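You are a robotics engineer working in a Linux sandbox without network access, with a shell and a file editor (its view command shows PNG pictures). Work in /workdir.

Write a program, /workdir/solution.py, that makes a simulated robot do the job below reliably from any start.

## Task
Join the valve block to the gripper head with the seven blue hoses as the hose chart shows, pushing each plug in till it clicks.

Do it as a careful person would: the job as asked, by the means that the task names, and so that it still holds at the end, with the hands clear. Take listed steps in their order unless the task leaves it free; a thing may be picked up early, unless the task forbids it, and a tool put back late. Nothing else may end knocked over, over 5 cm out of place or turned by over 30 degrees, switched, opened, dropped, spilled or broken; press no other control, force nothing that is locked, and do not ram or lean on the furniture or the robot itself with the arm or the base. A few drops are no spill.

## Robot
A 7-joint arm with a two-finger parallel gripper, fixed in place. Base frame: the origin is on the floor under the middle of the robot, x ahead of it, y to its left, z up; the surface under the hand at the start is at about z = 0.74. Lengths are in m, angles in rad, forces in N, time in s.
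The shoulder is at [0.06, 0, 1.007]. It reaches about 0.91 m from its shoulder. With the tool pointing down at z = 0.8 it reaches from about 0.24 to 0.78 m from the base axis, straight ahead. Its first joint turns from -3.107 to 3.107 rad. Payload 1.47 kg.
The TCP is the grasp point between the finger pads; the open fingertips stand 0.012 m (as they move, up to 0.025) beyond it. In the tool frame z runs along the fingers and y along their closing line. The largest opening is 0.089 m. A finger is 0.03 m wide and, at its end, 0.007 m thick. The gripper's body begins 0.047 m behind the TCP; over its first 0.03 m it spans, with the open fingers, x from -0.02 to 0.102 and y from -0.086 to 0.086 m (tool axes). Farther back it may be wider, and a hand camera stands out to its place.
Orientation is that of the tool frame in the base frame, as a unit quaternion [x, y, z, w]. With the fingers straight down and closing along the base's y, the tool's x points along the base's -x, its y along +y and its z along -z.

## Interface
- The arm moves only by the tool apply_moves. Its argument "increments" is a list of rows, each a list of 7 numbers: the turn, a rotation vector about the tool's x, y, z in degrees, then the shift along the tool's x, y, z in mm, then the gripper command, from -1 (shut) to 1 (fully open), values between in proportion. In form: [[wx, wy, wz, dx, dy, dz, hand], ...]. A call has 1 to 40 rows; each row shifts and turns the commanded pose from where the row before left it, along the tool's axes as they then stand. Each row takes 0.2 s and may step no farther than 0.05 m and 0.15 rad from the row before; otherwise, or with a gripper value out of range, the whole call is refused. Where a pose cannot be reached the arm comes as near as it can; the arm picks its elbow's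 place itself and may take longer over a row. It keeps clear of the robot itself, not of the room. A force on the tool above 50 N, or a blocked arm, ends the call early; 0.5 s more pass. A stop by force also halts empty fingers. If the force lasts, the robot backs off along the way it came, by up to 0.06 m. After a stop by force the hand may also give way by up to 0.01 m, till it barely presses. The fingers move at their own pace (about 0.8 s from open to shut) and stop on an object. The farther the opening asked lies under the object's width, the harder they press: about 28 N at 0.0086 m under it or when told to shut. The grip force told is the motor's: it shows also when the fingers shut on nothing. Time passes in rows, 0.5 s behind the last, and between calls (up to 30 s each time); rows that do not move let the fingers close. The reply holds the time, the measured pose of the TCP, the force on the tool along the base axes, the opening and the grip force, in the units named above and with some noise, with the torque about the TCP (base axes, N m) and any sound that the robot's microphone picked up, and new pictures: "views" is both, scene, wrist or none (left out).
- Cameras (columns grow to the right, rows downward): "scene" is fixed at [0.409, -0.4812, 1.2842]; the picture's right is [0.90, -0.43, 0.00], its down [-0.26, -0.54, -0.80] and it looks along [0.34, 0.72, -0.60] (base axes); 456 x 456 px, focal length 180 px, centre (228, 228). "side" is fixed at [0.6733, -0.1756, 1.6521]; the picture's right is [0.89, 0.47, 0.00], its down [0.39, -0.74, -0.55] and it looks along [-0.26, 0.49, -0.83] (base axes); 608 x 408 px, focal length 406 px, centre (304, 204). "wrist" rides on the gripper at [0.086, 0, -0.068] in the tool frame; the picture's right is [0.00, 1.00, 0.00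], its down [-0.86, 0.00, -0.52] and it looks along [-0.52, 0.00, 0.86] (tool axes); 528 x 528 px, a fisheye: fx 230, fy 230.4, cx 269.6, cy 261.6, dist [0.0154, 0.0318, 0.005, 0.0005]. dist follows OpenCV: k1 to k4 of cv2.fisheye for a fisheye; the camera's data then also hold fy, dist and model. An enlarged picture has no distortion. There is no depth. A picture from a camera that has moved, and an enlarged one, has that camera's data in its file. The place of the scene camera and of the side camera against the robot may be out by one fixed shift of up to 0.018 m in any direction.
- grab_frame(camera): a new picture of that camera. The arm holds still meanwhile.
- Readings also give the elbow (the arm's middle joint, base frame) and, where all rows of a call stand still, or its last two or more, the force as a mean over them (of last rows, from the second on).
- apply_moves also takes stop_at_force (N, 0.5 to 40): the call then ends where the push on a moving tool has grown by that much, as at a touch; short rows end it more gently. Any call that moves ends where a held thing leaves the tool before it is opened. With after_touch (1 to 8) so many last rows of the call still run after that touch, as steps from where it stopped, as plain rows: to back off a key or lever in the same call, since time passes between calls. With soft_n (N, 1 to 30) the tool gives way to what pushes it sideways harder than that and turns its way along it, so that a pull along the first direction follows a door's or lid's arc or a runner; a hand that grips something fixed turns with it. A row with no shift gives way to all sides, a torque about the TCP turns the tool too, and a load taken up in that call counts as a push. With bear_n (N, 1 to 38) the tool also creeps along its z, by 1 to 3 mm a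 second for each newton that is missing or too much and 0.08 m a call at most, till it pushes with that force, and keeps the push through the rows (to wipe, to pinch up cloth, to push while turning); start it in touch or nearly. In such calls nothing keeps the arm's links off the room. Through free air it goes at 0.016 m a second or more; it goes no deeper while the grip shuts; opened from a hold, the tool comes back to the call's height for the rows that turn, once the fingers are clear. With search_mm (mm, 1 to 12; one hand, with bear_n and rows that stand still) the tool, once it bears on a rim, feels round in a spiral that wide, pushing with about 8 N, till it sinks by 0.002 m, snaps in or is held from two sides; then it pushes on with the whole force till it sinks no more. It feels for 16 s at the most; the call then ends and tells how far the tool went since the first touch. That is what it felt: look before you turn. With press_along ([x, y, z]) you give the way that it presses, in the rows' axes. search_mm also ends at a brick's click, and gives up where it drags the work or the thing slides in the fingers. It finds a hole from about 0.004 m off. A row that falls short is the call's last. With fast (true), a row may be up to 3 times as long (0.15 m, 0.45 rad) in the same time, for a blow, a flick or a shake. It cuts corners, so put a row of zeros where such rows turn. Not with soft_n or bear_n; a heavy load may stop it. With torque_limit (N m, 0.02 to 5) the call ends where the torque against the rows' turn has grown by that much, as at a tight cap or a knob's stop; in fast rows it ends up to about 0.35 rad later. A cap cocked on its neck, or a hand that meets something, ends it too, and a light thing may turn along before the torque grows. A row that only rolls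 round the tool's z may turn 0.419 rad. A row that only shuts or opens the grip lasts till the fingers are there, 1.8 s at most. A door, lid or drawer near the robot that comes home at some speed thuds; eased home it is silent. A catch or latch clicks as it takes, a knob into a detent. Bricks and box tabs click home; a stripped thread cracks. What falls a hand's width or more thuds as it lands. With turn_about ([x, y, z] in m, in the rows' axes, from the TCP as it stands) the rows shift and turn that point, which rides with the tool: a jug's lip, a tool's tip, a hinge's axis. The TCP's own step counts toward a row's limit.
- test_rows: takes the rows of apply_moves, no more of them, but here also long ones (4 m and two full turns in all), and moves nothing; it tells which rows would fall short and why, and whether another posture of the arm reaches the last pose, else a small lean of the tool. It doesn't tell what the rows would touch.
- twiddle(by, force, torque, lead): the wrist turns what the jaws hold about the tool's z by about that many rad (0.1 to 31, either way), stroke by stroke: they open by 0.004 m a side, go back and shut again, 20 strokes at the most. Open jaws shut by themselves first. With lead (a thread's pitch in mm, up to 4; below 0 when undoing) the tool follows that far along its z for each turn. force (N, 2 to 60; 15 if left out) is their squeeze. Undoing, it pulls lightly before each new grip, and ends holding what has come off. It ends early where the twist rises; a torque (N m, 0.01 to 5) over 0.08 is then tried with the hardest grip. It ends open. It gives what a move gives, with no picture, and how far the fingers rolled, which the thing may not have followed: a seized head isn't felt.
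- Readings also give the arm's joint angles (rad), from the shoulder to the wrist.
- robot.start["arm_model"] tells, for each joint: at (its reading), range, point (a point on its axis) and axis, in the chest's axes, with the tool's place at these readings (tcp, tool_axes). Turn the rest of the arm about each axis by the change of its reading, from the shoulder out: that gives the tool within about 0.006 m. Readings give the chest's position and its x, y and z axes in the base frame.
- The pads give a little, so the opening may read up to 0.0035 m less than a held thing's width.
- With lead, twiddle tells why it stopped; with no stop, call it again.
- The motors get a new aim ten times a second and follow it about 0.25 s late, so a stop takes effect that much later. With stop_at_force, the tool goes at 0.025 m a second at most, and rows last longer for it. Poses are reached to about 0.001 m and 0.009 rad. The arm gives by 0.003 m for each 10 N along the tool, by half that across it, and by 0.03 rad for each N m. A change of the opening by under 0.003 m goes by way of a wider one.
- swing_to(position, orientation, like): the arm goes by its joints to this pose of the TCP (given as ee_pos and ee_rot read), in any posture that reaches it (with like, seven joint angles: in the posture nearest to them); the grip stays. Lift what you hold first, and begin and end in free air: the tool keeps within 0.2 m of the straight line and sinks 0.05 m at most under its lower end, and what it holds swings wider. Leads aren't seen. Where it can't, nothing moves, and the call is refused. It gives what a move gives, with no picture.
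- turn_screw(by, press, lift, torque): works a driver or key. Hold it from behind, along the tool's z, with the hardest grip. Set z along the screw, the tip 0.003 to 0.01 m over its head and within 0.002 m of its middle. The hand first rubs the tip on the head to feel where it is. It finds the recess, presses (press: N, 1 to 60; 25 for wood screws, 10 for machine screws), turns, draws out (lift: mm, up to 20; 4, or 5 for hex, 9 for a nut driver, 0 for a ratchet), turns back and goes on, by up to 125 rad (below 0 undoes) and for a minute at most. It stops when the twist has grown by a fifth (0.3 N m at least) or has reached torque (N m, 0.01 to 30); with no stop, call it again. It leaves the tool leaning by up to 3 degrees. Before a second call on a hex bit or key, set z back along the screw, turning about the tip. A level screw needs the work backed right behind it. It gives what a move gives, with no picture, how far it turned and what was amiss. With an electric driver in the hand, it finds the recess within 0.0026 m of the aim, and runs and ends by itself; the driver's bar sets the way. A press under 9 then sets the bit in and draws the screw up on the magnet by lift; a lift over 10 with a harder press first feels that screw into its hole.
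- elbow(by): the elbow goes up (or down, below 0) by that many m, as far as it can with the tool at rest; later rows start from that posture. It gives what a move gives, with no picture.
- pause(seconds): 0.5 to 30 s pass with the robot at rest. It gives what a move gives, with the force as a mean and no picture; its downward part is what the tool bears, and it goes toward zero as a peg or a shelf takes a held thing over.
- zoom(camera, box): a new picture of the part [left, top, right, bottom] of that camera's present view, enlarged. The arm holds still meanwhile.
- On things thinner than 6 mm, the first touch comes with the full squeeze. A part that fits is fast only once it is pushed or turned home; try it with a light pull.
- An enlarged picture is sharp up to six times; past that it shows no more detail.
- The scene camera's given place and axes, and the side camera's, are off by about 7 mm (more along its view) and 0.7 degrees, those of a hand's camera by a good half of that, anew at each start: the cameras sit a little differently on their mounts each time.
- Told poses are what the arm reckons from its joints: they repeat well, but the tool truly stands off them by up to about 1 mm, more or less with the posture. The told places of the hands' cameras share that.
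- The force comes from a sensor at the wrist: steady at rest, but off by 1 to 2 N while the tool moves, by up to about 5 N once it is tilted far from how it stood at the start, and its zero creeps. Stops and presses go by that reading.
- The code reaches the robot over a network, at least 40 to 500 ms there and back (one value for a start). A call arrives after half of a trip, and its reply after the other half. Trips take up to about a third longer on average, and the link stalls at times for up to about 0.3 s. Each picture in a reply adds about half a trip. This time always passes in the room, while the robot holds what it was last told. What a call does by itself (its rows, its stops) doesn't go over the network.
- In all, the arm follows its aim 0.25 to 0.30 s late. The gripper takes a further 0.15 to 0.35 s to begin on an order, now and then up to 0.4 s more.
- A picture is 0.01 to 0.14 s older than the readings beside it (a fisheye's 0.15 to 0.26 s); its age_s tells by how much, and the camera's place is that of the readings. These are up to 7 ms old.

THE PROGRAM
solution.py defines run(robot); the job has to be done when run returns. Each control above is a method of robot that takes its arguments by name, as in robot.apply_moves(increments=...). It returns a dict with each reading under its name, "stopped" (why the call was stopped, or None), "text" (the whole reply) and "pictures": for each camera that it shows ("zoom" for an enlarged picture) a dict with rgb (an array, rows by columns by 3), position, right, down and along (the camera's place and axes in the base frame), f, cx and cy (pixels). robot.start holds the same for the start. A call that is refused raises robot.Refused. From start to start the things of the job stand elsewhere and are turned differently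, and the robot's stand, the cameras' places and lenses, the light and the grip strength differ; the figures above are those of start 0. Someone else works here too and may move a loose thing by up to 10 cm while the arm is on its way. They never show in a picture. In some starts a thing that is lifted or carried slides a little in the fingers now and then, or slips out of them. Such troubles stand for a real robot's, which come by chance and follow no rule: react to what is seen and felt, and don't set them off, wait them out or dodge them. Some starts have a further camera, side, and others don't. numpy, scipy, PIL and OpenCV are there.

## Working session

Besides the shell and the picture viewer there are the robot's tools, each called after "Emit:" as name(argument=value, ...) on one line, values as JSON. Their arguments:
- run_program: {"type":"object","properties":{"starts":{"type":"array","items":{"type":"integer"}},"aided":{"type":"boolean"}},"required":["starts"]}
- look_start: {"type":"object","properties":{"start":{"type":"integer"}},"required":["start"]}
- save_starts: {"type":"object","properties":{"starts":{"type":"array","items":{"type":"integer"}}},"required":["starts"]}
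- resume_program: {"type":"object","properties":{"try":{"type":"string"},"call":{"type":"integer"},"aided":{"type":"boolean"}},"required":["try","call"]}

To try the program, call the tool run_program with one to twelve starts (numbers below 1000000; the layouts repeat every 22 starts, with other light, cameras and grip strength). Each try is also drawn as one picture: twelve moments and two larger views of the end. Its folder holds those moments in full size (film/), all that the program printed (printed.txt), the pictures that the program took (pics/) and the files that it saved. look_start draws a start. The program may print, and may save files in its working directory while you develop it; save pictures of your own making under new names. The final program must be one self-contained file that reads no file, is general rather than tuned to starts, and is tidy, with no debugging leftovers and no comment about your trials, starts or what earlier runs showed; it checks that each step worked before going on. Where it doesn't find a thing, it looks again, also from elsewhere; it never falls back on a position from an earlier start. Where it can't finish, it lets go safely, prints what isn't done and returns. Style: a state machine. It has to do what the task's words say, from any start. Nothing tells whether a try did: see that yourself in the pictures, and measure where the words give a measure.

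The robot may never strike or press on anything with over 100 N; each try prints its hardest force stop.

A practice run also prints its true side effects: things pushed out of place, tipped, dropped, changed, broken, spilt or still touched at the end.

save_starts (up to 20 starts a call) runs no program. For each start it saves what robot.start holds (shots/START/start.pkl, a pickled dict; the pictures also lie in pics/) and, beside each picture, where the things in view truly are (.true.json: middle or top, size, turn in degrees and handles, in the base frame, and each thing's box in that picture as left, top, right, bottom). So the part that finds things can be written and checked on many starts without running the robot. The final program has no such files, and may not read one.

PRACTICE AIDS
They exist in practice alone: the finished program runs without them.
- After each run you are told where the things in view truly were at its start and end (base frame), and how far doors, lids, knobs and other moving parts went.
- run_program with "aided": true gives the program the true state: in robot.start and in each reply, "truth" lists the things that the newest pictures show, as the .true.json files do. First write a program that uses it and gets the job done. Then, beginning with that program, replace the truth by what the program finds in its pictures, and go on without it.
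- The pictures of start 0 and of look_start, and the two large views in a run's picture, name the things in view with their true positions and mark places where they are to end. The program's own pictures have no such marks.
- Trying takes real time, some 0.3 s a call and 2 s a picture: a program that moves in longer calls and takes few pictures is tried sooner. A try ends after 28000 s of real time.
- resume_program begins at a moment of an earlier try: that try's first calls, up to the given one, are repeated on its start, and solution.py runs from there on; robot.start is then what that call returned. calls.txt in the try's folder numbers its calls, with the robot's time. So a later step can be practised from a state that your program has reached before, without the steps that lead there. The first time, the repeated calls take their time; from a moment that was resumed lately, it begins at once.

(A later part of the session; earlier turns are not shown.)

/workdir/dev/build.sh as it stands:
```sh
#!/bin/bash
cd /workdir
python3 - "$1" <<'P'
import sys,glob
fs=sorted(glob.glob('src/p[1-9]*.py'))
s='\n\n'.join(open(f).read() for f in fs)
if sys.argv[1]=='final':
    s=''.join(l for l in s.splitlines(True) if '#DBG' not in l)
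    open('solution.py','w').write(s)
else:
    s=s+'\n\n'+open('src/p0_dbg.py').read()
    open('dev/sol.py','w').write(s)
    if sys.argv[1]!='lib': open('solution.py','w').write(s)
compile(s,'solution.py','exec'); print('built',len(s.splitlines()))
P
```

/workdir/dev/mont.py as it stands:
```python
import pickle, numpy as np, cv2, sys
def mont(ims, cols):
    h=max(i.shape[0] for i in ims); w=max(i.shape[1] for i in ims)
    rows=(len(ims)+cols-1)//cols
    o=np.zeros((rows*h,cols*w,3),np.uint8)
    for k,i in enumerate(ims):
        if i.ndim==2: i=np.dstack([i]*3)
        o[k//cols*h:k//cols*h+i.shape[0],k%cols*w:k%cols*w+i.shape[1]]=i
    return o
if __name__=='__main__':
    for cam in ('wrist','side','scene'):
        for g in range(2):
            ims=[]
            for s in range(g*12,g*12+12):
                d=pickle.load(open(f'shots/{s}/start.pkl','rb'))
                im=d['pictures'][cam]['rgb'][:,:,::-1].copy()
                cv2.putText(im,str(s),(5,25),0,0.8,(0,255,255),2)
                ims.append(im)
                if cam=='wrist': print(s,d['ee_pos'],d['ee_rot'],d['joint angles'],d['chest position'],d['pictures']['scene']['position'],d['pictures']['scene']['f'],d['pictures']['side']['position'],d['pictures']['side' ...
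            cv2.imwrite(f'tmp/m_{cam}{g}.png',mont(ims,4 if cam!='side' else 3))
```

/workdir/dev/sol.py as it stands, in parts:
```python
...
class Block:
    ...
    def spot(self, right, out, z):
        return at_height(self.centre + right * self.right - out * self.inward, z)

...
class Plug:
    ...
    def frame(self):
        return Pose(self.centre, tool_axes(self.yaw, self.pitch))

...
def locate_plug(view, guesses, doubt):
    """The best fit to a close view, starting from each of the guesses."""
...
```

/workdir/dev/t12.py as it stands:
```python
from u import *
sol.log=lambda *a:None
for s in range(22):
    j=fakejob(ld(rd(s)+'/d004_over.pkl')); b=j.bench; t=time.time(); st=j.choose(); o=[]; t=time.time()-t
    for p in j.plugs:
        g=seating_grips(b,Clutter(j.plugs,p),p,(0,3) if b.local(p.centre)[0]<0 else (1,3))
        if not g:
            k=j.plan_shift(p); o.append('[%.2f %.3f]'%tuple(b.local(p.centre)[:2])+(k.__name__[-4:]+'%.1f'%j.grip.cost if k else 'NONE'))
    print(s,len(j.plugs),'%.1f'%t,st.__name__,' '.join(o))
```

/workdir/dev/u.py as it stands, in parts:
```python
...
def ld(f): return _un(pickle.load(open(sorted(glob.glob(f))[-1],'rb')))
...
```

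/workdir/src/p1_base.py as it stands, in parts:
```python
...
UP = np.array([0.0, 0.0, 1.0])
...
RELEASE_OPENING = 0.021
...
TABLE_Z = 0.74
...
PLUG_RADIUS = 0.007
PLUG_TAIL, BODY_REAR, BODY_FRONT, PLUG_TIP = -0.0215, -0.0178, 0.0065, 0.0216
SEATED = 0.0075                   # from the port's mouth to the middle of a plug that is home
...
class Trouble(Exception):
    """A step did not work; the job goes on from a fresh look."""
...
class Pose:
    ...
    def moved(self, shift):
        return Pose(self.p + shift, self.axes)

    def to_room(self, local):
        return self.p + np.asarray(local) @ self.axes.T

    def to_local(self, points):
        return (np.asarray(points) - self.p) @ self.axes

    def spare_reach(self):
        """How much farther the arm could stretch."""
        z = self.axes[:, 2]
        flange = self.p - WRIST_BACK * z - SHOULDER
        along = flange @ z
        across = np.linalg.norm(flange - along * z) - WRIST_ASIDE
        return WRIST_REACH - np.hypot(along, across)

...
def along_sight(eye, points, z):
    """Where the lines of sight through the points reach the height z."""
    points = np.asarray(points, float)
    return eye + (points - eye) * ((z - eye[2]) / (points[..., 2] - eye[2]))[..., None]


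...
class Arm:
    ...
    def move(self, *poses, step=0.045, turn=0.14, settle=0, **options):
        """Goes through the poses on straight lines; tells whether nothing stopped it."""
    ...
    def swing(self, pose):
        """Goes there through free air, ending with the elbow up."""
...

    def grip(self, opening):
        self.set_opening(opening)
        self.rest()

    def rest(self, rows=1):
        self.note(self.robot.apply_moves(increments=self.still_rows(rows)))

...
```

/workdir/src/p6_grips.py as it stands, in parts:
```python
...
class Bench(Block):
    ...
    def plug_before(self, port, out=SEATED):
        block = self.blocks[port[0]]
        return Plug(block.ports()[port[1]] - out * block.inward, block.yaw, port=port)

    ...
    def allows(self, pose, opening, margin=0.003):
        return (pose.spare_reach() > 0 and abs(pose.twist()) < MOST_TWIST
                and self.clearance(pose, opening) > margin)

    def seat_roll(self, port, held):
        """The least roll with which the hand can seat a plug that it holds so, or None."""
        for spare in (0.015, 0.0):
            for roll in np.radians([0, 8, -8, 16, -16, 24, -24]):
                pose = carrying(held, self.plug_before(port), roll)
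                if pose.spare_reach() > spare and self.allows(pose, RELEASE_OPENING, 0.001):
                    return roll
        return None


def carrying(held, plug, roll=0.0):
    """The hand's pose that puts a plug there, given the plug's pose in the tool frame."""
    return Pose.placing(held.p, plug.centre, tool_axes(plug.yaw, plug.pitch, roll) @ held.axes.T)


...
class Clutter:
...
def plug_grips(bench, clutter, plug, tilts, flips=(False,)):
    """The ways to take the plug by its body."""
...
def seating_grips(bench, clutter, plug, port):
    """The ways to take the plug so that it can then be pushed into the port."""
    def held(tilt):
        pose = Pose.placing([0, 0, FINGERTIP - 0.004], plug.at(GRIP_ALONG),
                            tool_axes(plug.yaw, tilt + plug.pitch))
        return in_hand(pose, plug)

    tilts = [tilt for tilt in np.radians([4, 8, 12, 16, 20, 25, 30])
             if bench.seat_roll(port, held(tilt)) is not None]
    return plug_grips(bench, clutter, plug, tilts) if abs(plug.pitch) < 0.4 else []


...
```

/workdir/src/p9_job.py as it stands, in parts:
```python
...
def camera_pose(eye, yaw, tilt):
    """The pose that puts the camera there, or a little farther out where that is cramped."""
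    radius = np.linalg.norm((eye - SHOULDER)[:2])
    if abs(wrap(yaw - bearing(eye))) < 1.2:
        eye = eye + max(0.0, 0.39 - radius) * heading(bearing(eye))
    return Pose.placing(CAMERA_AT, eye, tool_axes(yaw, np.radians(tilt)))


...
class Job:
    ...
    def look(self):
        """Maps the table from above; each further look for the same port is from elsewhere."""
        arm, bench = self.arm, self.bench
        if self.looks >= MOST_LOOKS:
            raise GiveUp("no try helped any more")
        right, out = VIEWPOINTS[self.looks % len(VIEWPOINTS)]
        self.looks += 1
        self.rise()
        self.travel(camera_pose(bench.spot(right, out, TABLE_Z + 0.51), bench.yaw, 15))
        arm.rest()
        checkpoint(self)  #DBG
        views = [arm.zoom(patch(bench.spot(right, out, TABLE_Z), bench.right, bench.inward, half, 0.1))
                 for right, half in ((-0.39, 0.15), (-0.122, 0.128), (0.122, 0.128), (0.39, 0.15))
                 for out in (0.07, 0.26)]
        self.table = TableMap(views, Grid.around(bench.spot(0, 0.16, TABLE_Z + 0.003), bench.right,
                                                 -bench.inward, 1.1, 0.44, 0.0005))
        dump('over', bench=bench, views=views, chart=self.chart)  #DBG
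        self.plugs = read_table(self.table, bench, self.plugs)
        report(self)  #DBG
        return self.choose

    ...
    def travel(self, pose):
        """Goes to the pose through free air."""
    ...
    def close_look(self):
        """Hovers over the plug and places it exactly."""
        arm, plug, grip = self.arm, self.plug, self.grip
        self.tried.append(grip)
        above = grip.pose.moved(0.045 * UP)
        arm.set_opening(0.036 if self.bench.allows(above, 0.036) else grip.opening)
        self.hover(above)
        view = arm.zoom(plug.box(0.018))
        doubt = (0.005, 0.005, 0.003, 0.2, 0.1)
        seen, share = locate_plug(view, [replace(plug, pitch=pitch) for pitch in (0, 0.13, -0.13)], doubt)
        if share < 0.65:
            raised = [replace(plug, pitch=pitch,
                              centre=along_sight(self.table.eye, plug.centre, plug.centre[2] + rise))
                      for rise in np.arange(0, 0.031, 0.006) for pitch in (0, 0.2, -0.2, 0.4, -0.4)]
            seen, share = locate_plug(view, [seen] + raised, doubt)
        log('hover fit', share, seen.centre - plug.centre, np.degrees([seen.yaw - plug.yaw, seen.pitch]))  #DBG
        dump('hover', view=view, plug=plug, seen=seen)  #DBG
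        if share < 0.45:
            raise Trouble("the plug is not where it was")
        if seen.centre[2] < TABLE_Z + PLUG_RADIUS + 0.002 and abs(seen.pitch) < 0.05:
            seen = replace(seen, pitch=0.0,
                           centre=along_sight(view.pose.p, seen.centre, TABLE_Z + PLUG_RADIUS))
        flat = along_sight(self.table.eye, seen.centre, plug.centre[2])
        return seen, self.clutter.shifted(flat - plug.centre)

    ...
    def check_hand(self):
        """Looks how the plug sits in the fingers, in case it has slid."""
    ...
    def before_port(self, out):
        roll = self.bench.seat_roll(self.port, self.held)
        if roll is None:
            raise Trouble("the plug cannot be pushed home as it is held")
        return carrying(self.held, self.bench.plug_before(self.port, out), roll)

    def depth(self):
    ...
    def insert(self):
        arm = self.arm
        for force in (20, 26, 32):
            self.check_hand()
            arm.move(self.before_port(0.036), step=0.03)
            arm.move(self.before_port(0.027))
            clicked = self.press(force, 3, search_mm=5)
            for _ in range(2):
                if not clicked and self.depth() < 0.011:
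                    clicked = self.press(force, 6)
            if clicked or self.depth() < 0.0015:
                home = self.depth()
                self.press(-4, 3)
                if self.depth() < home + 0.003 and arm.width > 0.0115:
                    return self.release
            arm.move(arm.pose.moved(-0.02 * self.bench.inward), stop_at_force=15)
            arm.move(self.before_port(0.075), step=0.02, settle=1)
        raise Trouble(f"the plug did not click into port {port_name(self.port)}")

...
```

```bash
cd /workdir; for s in 5 9; do echo == $s; grep -B1 -e CHECKPOINT -e 'pressed 20' -e 'hover fit' runs/012_start$s/log.txt | grep '    \. ' | sed 's/F \[[^]]*\] w [0-9.]*//' | cut -c12-95 | awk '{printf "%s |", $0; if (NR%2==0) print ""}' | tr -s ' '; done; grep -B8 -A1 'cannot be pushed' runs/012_start18/log.txt | cut -c1-160
```

```text
== 5
34.4000 [0.3756 0.0789 1.1625] [ 0.5 -0.7 -0.1 2.1 -0.2 1.4 0.4] |61.0000 [ 0.3999 -0.0038 1.1632] [ 0.7 -0.7 -0.4 2.1 -0.4 1.5 0.4] |
68.3000 [0.3445 0.278 0.8119] [ 1.5 0. -0.8 2.5 0.1 0.5 -0.9] |84.1000 [0.6095 0.1255 0.8071] [ 0.9 0.7 -0.8 1.8 0.6 0.9 -0.2] snap [0.0116, - |
92.1000 [0.3765 0.0774 1.162 ] [ 1.1 -0.8 -0.4 2.1 -0.5 1.6 0.7] |99.3000 [0.4321 0.3246 0.8118] [ 2.8 -0.5 -2.1 2.2 -0.6 0.7 -0.4] |
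115.4000 [0.6094 0.1654 0.8092] [ 2.8 -0.7 -2.4 1.8 -0.6 0.9 0.7] snap [0.0098, |123.5000 [0.3764 0.0794 1.1627] [ 2.5 0.8 -2.7 2.1 0.4 1.5 -0.2] |
130.3000 [0.4759 0.3624 0.812 ] [ 3. -0.8 -2.1 1.9 -0.8 0.9 -0.3] |147.6000 [0.6087 0.2056 0.81 ] [ 2.9 -0.7 -2.4 1.7 -0.6 1. 0.8] snap [0.007, 0 |
155.9000 [0.3776 0.0777 1.1622] [ 2.5 0.8 -2.7 2.1 0.4 1.5 -0.2] |163.0000 [0.546 0.2367 0.8135] [ 2.8 -0.7 -2.3 1.8 -0.5 1. -0.8] |
178.9000 [0.6086 0.2457 0.8115] [ 2.9 -0.8 -2.3 1.6 -0.7 1. 0.9] snap [0.0073, |186.9000 [0.3766 0.0796 1.1622] [ 1.3 -0.9 -0.5 2.1 -0.6 1.7 0.8] |
194.1000 [0.415 0.4492 0.8122] [ 3.1 -1. -1.9 1.8 -1.1 1.1 -0. ] |211.6000 [0.6092 0.2857 0.8088] [ 2.9 -1. -2. 1.5 -1. 1.2 1. ] snap [0.0075, |
220.1000 [0.3772 0.0785 1.1622] [ 1.5 -1. -0.6 2.1 -0.7 1.8 1. ] |226.5000 [0.5603 0.319 0.8148] [ 2.9 -1. -1.9 1.7 -1.2 1.2 0.2] |
241.9000 [ 0.3998 -0.0044 1.1609] [ 1.3 -1. -0.6 2.1 -0.7 1.7 0.7] |249.3000 [0.4707 0.3353 0.8131] [ 2.7 -1.1 -1.7 1.9 -1.2 1.2 -0.6] |
275.2000 [0.6096 0.3251 0.8094] [ 3. -1.1 -2.1 1.4 -1. 1.2 1. ] snap [0.0072, |283.9000 [0.3772 0.0793 1.162 ] [ 1.5 -1. -0.6 2.1 -0.7 1.8 1. ] |
290.6000 [0.5335 0.4112 0.8128] [ 3. -1.2 -1.9 1.5 -1.1 1.2 -0.2] |307.4000 [0.609 0.3655 0.8103] [ 3.1 -1.3 -1.8 1.2 -1.2 1.4 1.1] snap [0.0072, |
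315.1000 [0.3747 0.0807 1.163 ] [ 2. -1.2 -0.6 2. -0.9 2.1 1.2] |322.1000 [ 0.5671 -0.1457 0.8151] [ 1.6 -1.7 -1.4 2.1 -1.7 1.5 1.9] |
327.5000 [ 0.3995 -0.0052 1.1627] [ 1.8 -1.3 -0.6 2. -1. 2.1 1. ] |350.6000 [0.4012 0.155 1.1624] [ 2.2 -1.1 -0.7 1.9 -1. 2. 1.3] |
357.6000 [ 0.5389 -0.0794 0.8145] [ 1.8 -1.4 -1.5 2.1 -1.6 1.7 2.3] |375.6000 [0.606 0.0249 0.8105] [ 2. -1.5 -1.5 2. -1.6 1.5 0.9] snap [0.0101, |
384.1000 [0.376 0.0788 1.1621] [ 1.8 -1.1 -0.6 2. -0.9 2. 1.1] |406.8000 [ 0.4005 -0.0037 1.1615] [ 1.7 -1.2 -0.6 2. -0.9 2. 0.9] |
413.7000 [ 0.3947 -0.0771 0.8146] [ 1.3 -1.3 -1.4 2.6 -1.3 1.4 2.3] |428.2000 [0.3996 0.1562 1.1609] [ 2. -1. -0.7 1.9 -0.9 1.9 1.2] |
435.1000 [ 0.4776 -0.0549 0.8152] [ 1.7 -1.2 -1.5 2.3 -1.3 1.5 1.9] |452.3000 [ 0.6081 -0.0154 0.8118] [ 2. -1.3 -1.6 1.9 -1.4 1.4 0.7] snap [0.012 |
460.3000 [0.3773 0.0785 1.1627] [ 1.7 -1.1 -0.6 2.1 -0.8 1.9 1. ] |468.1000 [ 0.5321 -0.0988 0.8137] [ 1.6 -1.2 -1.6 2.2 -1.4 1.2 1.9] |
484.7000 [ 0.6086 -0.055 0.811 ] [ 2. -1.3 -1.6 1.8 -1.4 1.4 0.6] snap [0.010 |492.7000 [0.3767 0.0776 1.1636] [ 1.6 -1. -0.6 2.1 -0.8 1.8 1. ] |
516.7000 [ 0.4005 -0.0051 1.1624] [ 1.5 -1.1 -0.6 2. -0.8 1.8 0.8] |523.5000 [ 0.4577 -0.197 0.8131] [ 1.3 -1.1 -1.6 2.3 -1.3 1.3 1.8] |
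541.2000 [ 0.6088 -0.0955 0.8096] [ 1.9 -1.3 -1.7 1.8 -1.3 1.4 0.5] snap [0.007 |549.1000 [0.3774 0.0794 1.1624] [ 1.6 -1. -0.6 2.1 -0.7 1.8 1. ] |
557.1000 [ 0.3781 -0.2478 0.8144] [ 1.2 -1. -1.7 2.2 -1. 1.4 2.1] |572.1000 [ 0.3982 -0.0044 1.1625] [ 1.4 -1. -0.6 2.1 -0.7 1.8 0.7] |
578.5000 [ 0.4522 -0.2453 0.8128] [ 1.3 -1.1 -1.6 2.2 -1.3 1.2 1.6] |595.4000 [ 0.6087 -0.1359 0.8104] [ 1.9 -1.2 -1.7 1.7 -1.3 1.4 0.4] snap [0.011 |
603.5000 [0.3745 0.0787 1.1614] [ 1.5 -1. -0.6 2.1 -0.7 1.7 0.9] |610.1000 [ 0.5325 -0.1984 0.8141] [ 1.6 -0.9 -1.8 2.1 -1.2 1.1 1.8] |
626.5000 [ 0.6071 -0.1754 0.8098] [ 1.8 -1.2 -1.8 1.8 -1.3 1.2 0.4] snap [0.010 |634.7000 [0.3763 0.0795 1.1621] [ 1.4 -0.9 -0.5 2.1 -0.6 1.7 0.9] |
644.0000 [ 0.4053 -0.2356 0.8101] [ 1.1 -0.9 -1.6 2.3 -1.1 1.1 1.6] |659.4000 [ 0.4006 -0.0058 1.1623] [ 1.3 -1. -0.6 2.1 -0.7 1.7 0.7] |
666.3000 [ 0.4413 -0.2306 0.8143] [ 1.2 -0.8 -1.7 2.4 -1.3 1. 1.8] |683.0000 [ 0.604 -0.2156 0.8111] [ 1.7 -1.2 -1.8 1.9 -1.3 1.1 0.3] snap [0.011 |
691.3000 [0.3757 0.0802 1.1611] [ 1.3 -0.9 -0.5 2.1 -0.6 1.6 0.8] |== 9
43.1000 [0.2369 0.2733 1.1623] [ 0.4 -0.8 0.4 2.1 0.3 1.5 -0.1] |55.2000 [0.1622 0.4525 0.8125] [ 0.8 0.2 0.6 2.3 -0.1 0.6 -0.9] |
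75.9000 [0.3775 0.483 0.8095] [ 0.8 0.5 0.3 1.8 -0.2 0.8 0.3] snap [0.0049, 0 |86.0000 [0.2371 0.2741 1.1623] [ 0.7 -0.7 0.2 2.1 0.1 1.4 0.1] |
97.5000 [0.0835 0.4032 0.8144] [ 1.1 -0. 0.4 2.6 -0.1 0.4 -0.8] |117.8000 [0.3488 0.5117 0.8109] [ 1. 0.6 0.1 1.7 -0.1 0.8 0.4] snap [0.0075, |
128.4000 [0.2362 0.273 1.1617] [ 0.9 -0.7 0.1 2.1 0. 1.4 0.2] |141.5000 [0.0169 0.478 0.8114] [ 1.4 0.3 0.2 2.2 -0. 0.6 -0.8] |
163.8000 [0.32 0.5391 0.8076] [ 1.2 0.6 -0.1 1.7 0.1 0.9 0.3] snap [0.0076, |173.8000 [0.2385 0.2724 1.1623] [ 1.2 -0.7 -0.1 2.1 -0.1 1.4 0.3] |
187.1000 [0.1024 0.5767 0.8108] [ 1.5 0.5 -0.1 1.8 0.1 0.8 -1. ] |207.7000 [0.2918 0.5677 0.8079] [ 1.5 0.7 -0.4 1.6 0.3 0.9 0.2] snap [0.0092, |
217.9000 [0.2375 0.2728 1.1616] [ 1.6 -0.7 -0.3 2.1 -0.3 1.5 0.5] |230.6000 [0.1189 0.6159 0.8109] [ 1.8 0.7 -0.4 1.6 0.4 0.9 -1.2] |
252.0000 [0.2644 0.5969 0.8096] [ 1.8 0.8 -0.7 1.5 0.6 1. 0.1] snap [0.005, 0 |262.2000 [0.2367 0.2726 1.1619] [ 2. -0.8 -0.5 2.1 -0.5 1.6 0.7] |
273.7000 [0.0111 0.5936 0.8125] [ 2.3 0.7 -0.8 1.7 0.7 0.9 -1.3] |296.6000 [0.2361 0.6251 0.8091] [ 1.9 1.1 -1. 1.3 0.8 1.2 0.1] snap [0.0046, |
307.7000 [0.2377 0.2735 1.1635] [ 1.8 -0.8 -0.4 2.1 -0.5 1.6 0.6] |319.5000 [0.114 0.7033 0.8119] [ 1.7 1.1 -0.5 1. 0.5 1.2 -1.1] |
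341.9000 [0.2076 0.6534 0.8085] [ 1.9 1. -0.8 1.2 0.7 1.2 0.2] snap [0.0045, |353.1000 [0.2378 0.2732 1.1638] [ 1.7 -0.7 -0.3 2.1 -0.4 1.5 0.6] |
388.9000 [0.3215 0.2426 1.1628] [ 1.5 -0.7 -0.4 2.1 -0.3 1.4 0.3] |399.7000 [0.5253 0.2562 0.8117] [ 1.2 0.5 -0.7 2. 0.5 0.8 0.5] |
419.4000 [0.2099 0.3563 1.1628] [ 2.1 -0.6 -0.5 2. -0.5 1.5 0.8] |459.5000 [0.2941 0.3281 1.1615] [ 0.9 -0.4 0. 2. -0. 1.3 0.2] |
473.0000 [0.3228 0.1925 0.8146] [ 0.3 -0.1 0.4 2.6 -0.2 0.8 2.4] |494.5000 [0.4443 0.4086 0.8091] [ 0.4 0.4 0.4 2.1 -0.3 0.5 0.3] snap [0.0077, |
504.8000 [0.2381 0.2743 1.1627] [ 0.4 -0.7 0.3 2.1 0.2 1.5 -0. ] |515.4000 [0.4507 0.1925 0.8135] [-0.2 0.1 0.6 2.4 -0.4 0.6 1.3] |
536.0000 [0.4742 0.3821 0.811 ] [ 0.1 0.5 0.6 2. -0.5 0.6 0.3] snap [0.005, 0 |546.8000 [0.2365 0.2724 1.1617] [ 0.2 -0.8 0.5 2.1 0.4 1.5 -0.2] |
557.8000 [0.4675 0.2959 0.8117] [-1.5 -0.6 2.1 2.1 0.6 0.8 0.9] |577.8000 [0.5048 0.3561 0.8073] [-1.9 -0.6 2.5 1.8 0.5 0.9 -0.4] snap [0.0081, |
587.9000 [0.2386 0.2732 1.1622] [-1.6 0.7 2.8 2.1 -0.3 1.5 0.5] |599.2000 [0.4291 0.1499 0.8137] [-1.7 0. 2.1 2.6 0.1 0.4 0.9] |
617.7000 [0.3225 0.2436 1.1621] [-1.5 0.7 2.6 2.1 -0.4 1.5 0.4] |629.2000 [0.4582 0.1793 0.8126] [-1.7 -0.2 2.2 2.4 0.2 0.6 0.7] |
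650.1000 [0.5338 0.3277 0.8103] [-2. -0.6 2.5 1.8 0.5 0.9 -0.5] snap [0.0051, |660.5000 [0.2392 0.2726 1.1628] [-1.6 0.7 2.8 2.1 -0.3 1.5 0.5] |
672.0000 [0.5223 0.0678 0.8129] [-2.1 -0.3 2.3 2.3 0.3 0.6 0.8] |692.8000 [0.5616 0.2994 0.8078] [-2.2 -0.6 2.6 1.7 0.4 0.9 -0.5] snap [0.0077, |
703.0000 [0.2381 0.2717 1.1618] [-1.6 0.7 2.9 2.1 -0.3 1.5 0.5] |714.2000 [0.4913 0.2044 0.8128] [-2. -0.3 2.5 2.2 0.1 0.6 1.2] |
734.4000 [0.5891 0.2702 0.8099] [-2.3 -0.6 2.7 1.8 0.4 0.8 -0.6] snap [0.0074, |745.2000 [0.2389 0.273 1.1625] [-1.6 0.7 2.9 2.1 -0.3 1.5 0.5] |
757.5000 [0.4522 0.0468 0.8109] [-2. -0.1 2.1 2.5 0.1 0.6 1. ] |776.5000 [0.324 0.2441 1.1631] [-1.6 0.7 2.6 2.1 -0.4 1.5 0.4] |
788.0000 [0.4504 0.0826 0.8144] [-2. 0. 2.3 2.6 -0.5 0.5 1.6] |815.3000 [0.2081 0.3569 1.1606] [ 0.2 -0.7 0.7 2. 0.4 1.4 0. ] |
827.0000 [0.4778 0.11 0.8149] [-1.6 -0.2 1.9 2.5 -0.1 0.4 1. ] |847.8000 [0.6141 0.2389 0.8098] [-0.5 0.8 1. 1.9 -0.9 0.7 0.1] snap [0.0079, |
858.1000 [0.2384 0.2749 1.1634] [-1.4 0.8 2.8 2.1 -0.4 1.5 0.6] |  188 DUMP d011_hover.pkl
  188 grip 0.0698 0.0260 [4. 0.] 0.0013
  189    . 119.8000 [0.4572 0.1853 0.8121] F [-0.38  0.27 -0.1 ] w 0.0256 [ 0.2  0.1  0.2  2.4  0.1  0.6 -1.2]   
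  190    . 120.7000 [0.4592 0.1849 0.7856] F [0.  0.3 0.2] w 0.0260 [ 0.2  0.2  0.2  2.4  0.   0.5 -1.2]   
  191    . 122.2000 [0.4586 0.1862 0.7669] F [-0.1  0.2 -0.1] w 0.0260 [ 0.2  0.3  0.2  2.4  0.   0.5 -1.2]   
  192    . 123.5000 [0.4587 0.1861 0.767 ] F [-0.24  0.35  0.06] w 0.0141 [ 0.2  0.3  0.2  2.4  0.   0.5 -1.2]   
  192 STATE carry
  195    . 124.6000 [0.4581 0.1705 0.7775] F [-0.5  0.5 -0.4] w 0.0141 [ 0.2  0.2  0.2  2.4  0.1  0.5 -1.2]   
  195 TROUBLE the plug cannot be pushed home as it is held
  195 STATE recover
--
  284 DUMP d018_hover.pkl
  284 grip 1.7342 0.0200 [7.94 7.  ] 0.0013
  285    . 180.5000 [0.5137 0.1662 0.8133] F [-0.19  0.88  0.  ] w 0.0196 [ 0.4  0.2 -0.1  2.3  0.1  0.5 -1.3]   
  286    . 181.5000 [0.5146 0.1648 0.7886] F [-0.5  0.5 -0.4] w 0.0196 [ 0.3  0.3  0.   2.3  0.2  0.4 -1.4]   
  287    . 182.9000 [0.5137 0.1658 0.7696] F [-0.1  0.8 -0.2] w 0.0196 [ 0.3  0.3  0.   2.3  0.3  0.3 -1.4]   
  289    . 184.2000 [0.5138 0.1659 0.7697] F [-0.13  0.63 -0.14] w 0.0141 [ 0.3  0.3  0.   2.3  0.3  0.3 -1.5]   
  289 STATE carry
  290    . 185.3000 [0.514  0.1502 0.7791] F [-0.3  0.5 -0.3] w 0.0141 [ 0.3  0.3  0.   2.4  0.3  0.4 -1.5]   
  291 TROUBLE the plug cannot be pushed home as it is held
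  291 STATE recover
```

```bash
cd /workdir/dev; cat > t13.py <<'E'
from u import *
for f in sorted(glob.glob('/workdir/runs/012_start*/d*_hover.pkl')):
    d=ld(f); view,plug,seen=d['view'],d['plug'],d['seen']
    doubt=(0.005,0.005,0.003,0.2,0.1)
    flat,sf=locate_plug(view,[plug],(0.005,0.005,0.0001,0.2,0.001))
    free,s=locate_plug(view,[replace(plug,pitch=p) for p in (0,.13,-.13)],doubt)
    n=int(f.split('/d')[-1][:3]); g=glob.glob(f[:f.rindex('/')]+'/d%03d_hand.pkl'%(n+1)); e=''
    if g:
        h=ld(g[0]); e='truepitch %5.1f'%np.degrees(seen.pitch+h['seen'].pitch-h['guess'].pitch)
        t=seen.frame.to_room(h['guess'].frame.to_local(h['seen'].centre))
        e+=' flat err %s'%np.round(1000*flat.frame.to_local(t),1)
    print(f[23:-10],'flat %.2f free %.2f'%(sf,s),'z %5.1f pitch %5.1f'%(1000*(free.centre[2]-.747),np.degrees(free.pitch)),e)
E
python3 t13.py
```

```text
18/d003 flat 0.84 free 0.84 z  -0.4 pitch  -0.7 truepitch  -0.7 flat err [-0.9  0.1  0.6]
18/d007 flat 0.89 free 0.89 z  -1.1 pitch  -2.3 truepitch  -2.3 flat err [-1.   0.1  1.2]
18/d011 flat 0.87 free 0.87 z  -0.3 pitch  -0.6 
18/d014 flat 0.85 free 0.86 z   0.1 pitch  -0.4 truepitch  -0.2 flat err [-0.3  0.1  0. ]
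18/d018 flat 0.82 free 0.81 z  -0.8 pitch  -2.6 
18/d021 flat 0.80 free 0.81 z  -0.4 pitch  -0.7 truepitch  -1.7 flat err [-1.2  0.2  0.6]
18/d025 flat 0.87 free 0.87 z  -0.5 pitch  -0.7 truepitch  -0.7 flat err [-0.8 -0.1  0.2]
18/d029 flat 0.84 free 0.85 z  -0.5 pitch  -0.6 truepitch  -1.3 flat err [-1.2 -0.   0.6]
18/d033 flat 0.90 free 0.91 z  -1.0 pitch  -2.5 truepitch  -2.7 flat err [-0.9 -0.   0.9]
18/d043 flat 0.80 free 0.79 z   0.4 pitch  -0.3 
18/d046 flat 0.84 free 0.83 z  -0.0 pitch  -0.3 truepitch  -1.5 flat err [-0.3 -0.2 -0.2]
18/d050 flat 0.83 free 0.83 z   0.1 pitch  -0.5 truepitch  -0.5 flat err [-0.2  0.2  0.4]
18/d054 flat 0.76 free 0.76 z   0.3 pitch  -1.6 truepitch  -1.5 flat err [ 0.2  0.3 -0.4]
18/d058 flat 0.82 free 0.83 z  -1.2 pitch  -2.6 truepitch  -3.5 flat err [-1.9  0.1  1.2]
18/d062 flat 0.80 free 0.81 z   0.2 pitch  -0.5 truepitch  -1.0 flat err [ 0.4  0.3 -0.3]
18/d066 flat 0.83 free 0.82 z   0.5 pitch   0.2 truepitch  -1.9 flat err [-0.  -0.1  0.3]
18/d070 flat 0.82 free 0.83 z  -0.2 pitch  -1.3 
18/d073 flat 0.86 free 0.86 z  -0.8 pitch  -2.0 truepitch  -3.5 flat err [-0.2  0.1  1.1]
5/d005 flat 0.84 free 0.84 z  -0.5 pitch  -3.3 truepitch   0.7 flat err [ 0.3 -0.5 -0.7]
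5/d009 flat 0.88 free 0.89 z   1.0 pitch  -0.2 truepitch   0.5 flat err [ 1.2 -0.6 -2.2]
5/d013 flat 0.84 free 0.85 z   0.8 pitch  -0.6 truepitch  -0.7 flat err [ 0.4 -0.4 -1.5]
5/d017 flat 0.92 free 0.92 z   1.0 pitch  -0.5 truepitch  -1.2 flat err [ 0.2 -0.1 -0.5]
5/d021 flat 0.89 free 0.89 z  -0.1 pitch  -1.9 truepitch  -1.4 flat err [-0.4 -0.5 -0.6]
5/d025 flat 0.85 free 0.86 z   1.0 pitch  -0.3 
5/d028 flat 0.82 free 0.82 z   0.9 pitch  -0.3 truepitch  -0.3 flat err [-0.1 -0.3 -0.8]
5/d032 flat 0.83 free 0.83 z   0.8 pitch  -0.2 truepitch   0.0 flat err [ 0.2 -0.5 -1. ]
5/d036 flat 0.76 free 0.76 z   1.4 pitch  -1.2 
5/d041 flat 0.80 free 0.80 z   0.5 pitch  -0.9 truepitch  -2.2 flat err [ 0.5 -0.4 -0.6]
5/d047 flat 0.78 free 0.78 z   0.1 pitch  -1.9 
5/d050 flat 0.81 free 0.82 z   0.6 pitch  -0.8 truepitch  -1.3 flat err [ 0.  -0.2 -0.8]
5/d054 flat 0.72 free 0.72 z   1.7 pitch  -0.6 truepitch  -1.1 flat err [ 1.8 -0.6 -2.4]
5/d060 flat 0.82 free 0.84 z  -0.2 pitch  -2.8 truepitch  -3.1 flat err [-0.5 -0.3  0.5]
5/d064 flat 0.85 free 0.87 z  -0.0 pitch  -1.8 
5/d067 flat 0.83 free 0.84 z   1.1 pitch  -0.3 truepitch  -0.1 flat err [ 0.4 -0.6 -1.5]
5/d071 flat 0.81 free 0.81 z   0.5 pitch  -1.8 truepitch  -2.0 flat err [ 0.7 -0.4 -0.9]
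5/d075 flat 0.82 free 0.84 z  -0.7 pitch  -3.0 
5/d078 flat 0.81 free 0.82 z  -0.4 pitch  -2.5 truepitch  -5.8 flat err [-0.5 -0.8  0.9]
9/d003 flat 0.83 free 0.83 z  -0.6 pitch   0.4 truepitch   1.0 flat err [-0.5  0.6  0.7]
9/d007 flat 0.82 free 0.82 z  -0.3 pitch   0.6 truepitch   1.5 flat err [-0.6  0.2  0.3]
9/d011 flat 0.81 free 0.82 z  -2.0 pitch  -3.2 truepitch   0.1 flat err [-0.9  0.4  0.5]
9/d015 flat 0.84 free 0.85 z  -0.8 pitch   0.1 truepitch   0.8 flat err [-0.8  0.4  0.9]
9/d019 flat 0.81 free 0.82 z  -0.8 pitch  -0.2 truepitch   0.4 flat err [-1.1  0.1  1.2]
9/d023 flat 0.87 free 0.87 z  -0.6 pitch   0.2 truepitch   0.5 flat err [-0.7  0.1  0.5]
9/d027 flat 0.83 free 0.83 z  -1.0 pitch   0.1 truepitch   0.4 flat err [-0.8  0.2  0.8]
9/d033 flat 0.78 free 0.77 z   0.3 pitch  -1.1 
9/d038 flat 0.81 free 0.84 z  -2.2 pitch  -7.2 truepitch  -9.3 flat err [-1.1  0.2  2.8]
9/d042 flat 0.79 free 0.80 z   1.0 pitch   5.7 truepitch   0.5 flat err [-0.6  0.7  0.3]
9/d046 flat 0.80 free 0.87 z  -0.9 pitch  -3.7 truepitch   0.2 flat err [-0.6  0.4  0.2]
9/d050 flat 0.86 free 0.87 z  -0.3 pitch   0.5 
9/d053 flat 0.80 free 0.80 z   0.4 pitch  -0.7 truepitch  -0.3 flat err [-0.4  0.5  0.3]
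9/d057 flat 0.79 free 0.80 z  -2.3 pitch  -3.5 truepitch  -0.7 flat err [-2.2  0.2  1.1]
9/d061 flat 0.78 free 0.79 z  -0.8 pitch  -0.6 truepitch   0.3 flat err [-0.2  0.6  0.8]
9/d065 flat 0.79 free 0.79 z  -1.7 pitch  -2.9 
9/d068 flat 0.76 free 0.78 z  -1.2 pitch   0.2 truepitch  -1.8 flat err [-1.4  0.6  2.7]
9/d072 flat 0.77 free 0.77 z  -1.6 pitch  -2.7 truepitch  -5.5 flat err [-2.   0.3  3.4]
```

```bash
cd /workdir; python3 - <<'E'
import re
def sub(f,a,b):
    s=open(f).read(); assert s.count(a)==1,(f,a,s.count(a)); open(f,'w').write(s.replace(a,b))
open('dev/ed.py','w').write('''def sub(f,a,b):
    f='/workdir/src/'+[n for n in __import__('os').listdir('/workdir/src') if n.startswith(f+'_')][0]
    s=open(f).read(); assert s.count(a)==1,(f,a,s.count(a)); open(f,'w').write(s.replace(a,b))
''')
G='src/p6_grips.py'; J='src/p9_job.py'; B='src/p1_base.py'
sub(G,'''    def seat_roll(self, port, held):
        """The least roll with which the hand can seat a plug that it holds so, or None."""
        for spare in (0.015, 0.0):
            for roll in np.radians([0, 8, -8, 16, -16, 24, -24]):
                pose = carrying(held, self.plug_before(port), roll)
                if pose.spare_reach() > spare and self.allows(pose, RELEASE_OPENING, 0.001):
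                    return roll
        return None
''','''    def seating(self, port, held, slack=0.0):
        """The hand's pose that seats a plug held so, or None.  With slack, the plug may meet the
        port a little askew and the fingers may come up to the face."""
        seated = self.plug_before(port)
        for pitch, spare, roll in itertools.product(np.unique(slack * np.array([0, 12, 24, 36])), (0.015, 0),
                                                    np.radians([0, 8, -8, 16, -16, 24, -24])):
            plug = replace(seated, pitch=pitch, centre=seated.centre - PLUG_TIP * pitch * UP)
            pose = carrying(held, plug, roll)
            if (pose.spare_reach() > spare - slack
                    and self.allows(pose.moved(-slack * seated.axis), RELEASE_OPENING, 0.001)):
                return pose
        return None
''')
sub(G,'''             if bench.seat_roll(port, held(tilt)) is not None]
    return plug_grips(bench, clutter, plug, tilts) if abs(plug.pitch) < 0.4 else []
''','''             if bench.seating(port, held(tilt))]
    grips = plug_grips(bench, clutter, plug, tilts) if abs(plug.pitch) < 0.4 else []
    # The tilt that the port itself demands is no fault of where the plug lies.
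    return [replace(grip, cost=grip.cost - 4 * tilts[0] + 0.25) for grip in grips]
''')
sub(J,'''        roll = self.bench.seat_roll(self.port, self.held)
        if roll is None:
            raise Trouble("the plug cannot be pushed home as it is held")
        return carrying(self.held, self.bench.plug_before(self.port, out), roll)
''','''        pose = self.bench.seating(self.port, self.held, slack=0.003)
        if pose is None:
            raise Trouble("the plug cannot be pushed home as it is held")
        return pose.moved((SEATED - out) * self.bench.blocks[self.port[0]].inward)
''')
sub(J,'''        for force in (20, 26, 32):
            self.check_hand()
            arm.move(self.before_port(0.036), step=0.03)
            arm.move(self.before_port(0.027))
''','''        for force, higher in ((20, 0.0), (26, -0.003), (32, 0.003)):
            self.check_hand()
            arm.move(self.before_port(0.036).moved(higher * UP), step=0.03)
            arm.move(self.before_port(0.027).moved(higher * UP))
''')
sub(J,'''        if seen.centre[2] < TABLE_Z + PLUG_RADIUS + 0.002 and abs(seen.pitch) < 0.05:
            seen = replace(seen, pitch=0.0,
                           centre=along_sight(view.pose.p, seen.centre, TABLE_Z + PLUG_RADIUS))
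''','''        lying, lying_share = locate_plug(view, [plug], (0.005, 0.005, 0.0001, 0.2, 0.001))
        if seen.centre[2] < TABLE_Z + PLUG_RADIUS + 0.0025 and lying_share > share - 0.08:
            seen = lying
''')
sub(J,'''        self.travel(camera_pose(bench.spot(right, out, TABLE_Z + 0.51), bench.yaw, 15))
        arm.rest()
''','''        pose = camera_pose(bench.spot(right, out, TABLE_Z + 0.51), bench.yaw, 15)
        self.travel(pose)
        if arm.elbow_aside():
            arm.swing(pose)
        arm.rest()
''')
sub(B,'''    def grip(self, opening):
''','''    def elbow_aside(self):
        return abs(self.reply["joint angles"][2]) > 0.25

    def grip(self, opening):
''')
E
dev/build.sh dev; cd dev; sed -i 's/seat_roll/seating/' t12.py; timeout 300 python3 t12.py 2>&1 | tail -5 | cut -c1-200
```

```text
built 1896
17 14 0.5 take [-0.19 0.025]rake1.8
18 14 0.4 take [0.16 0.012]rake2.3
19 14 0.5 take [-0.23 0.037]rake1.8 [0.01 0.276]hose1.8 [0.31 0.036]rake1.8 [-0.05 0.333]NONE
20 14 0.4 take [-0.26 0.196]plug1.9 [-0.32 0.012]rake2.0 [0.26 0.026]rake1.8 [0.05 0.313]hose1.1
21 14 0.4 take [-0.23 0.022]rake1.8 [-0.23 0.061]rake1.6 [-0.41 0.049]rake1.8 [0.32 0.050]rake1.7 [0.18 0.035]rake1.8 [0.32 0.010]rake3.5
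```

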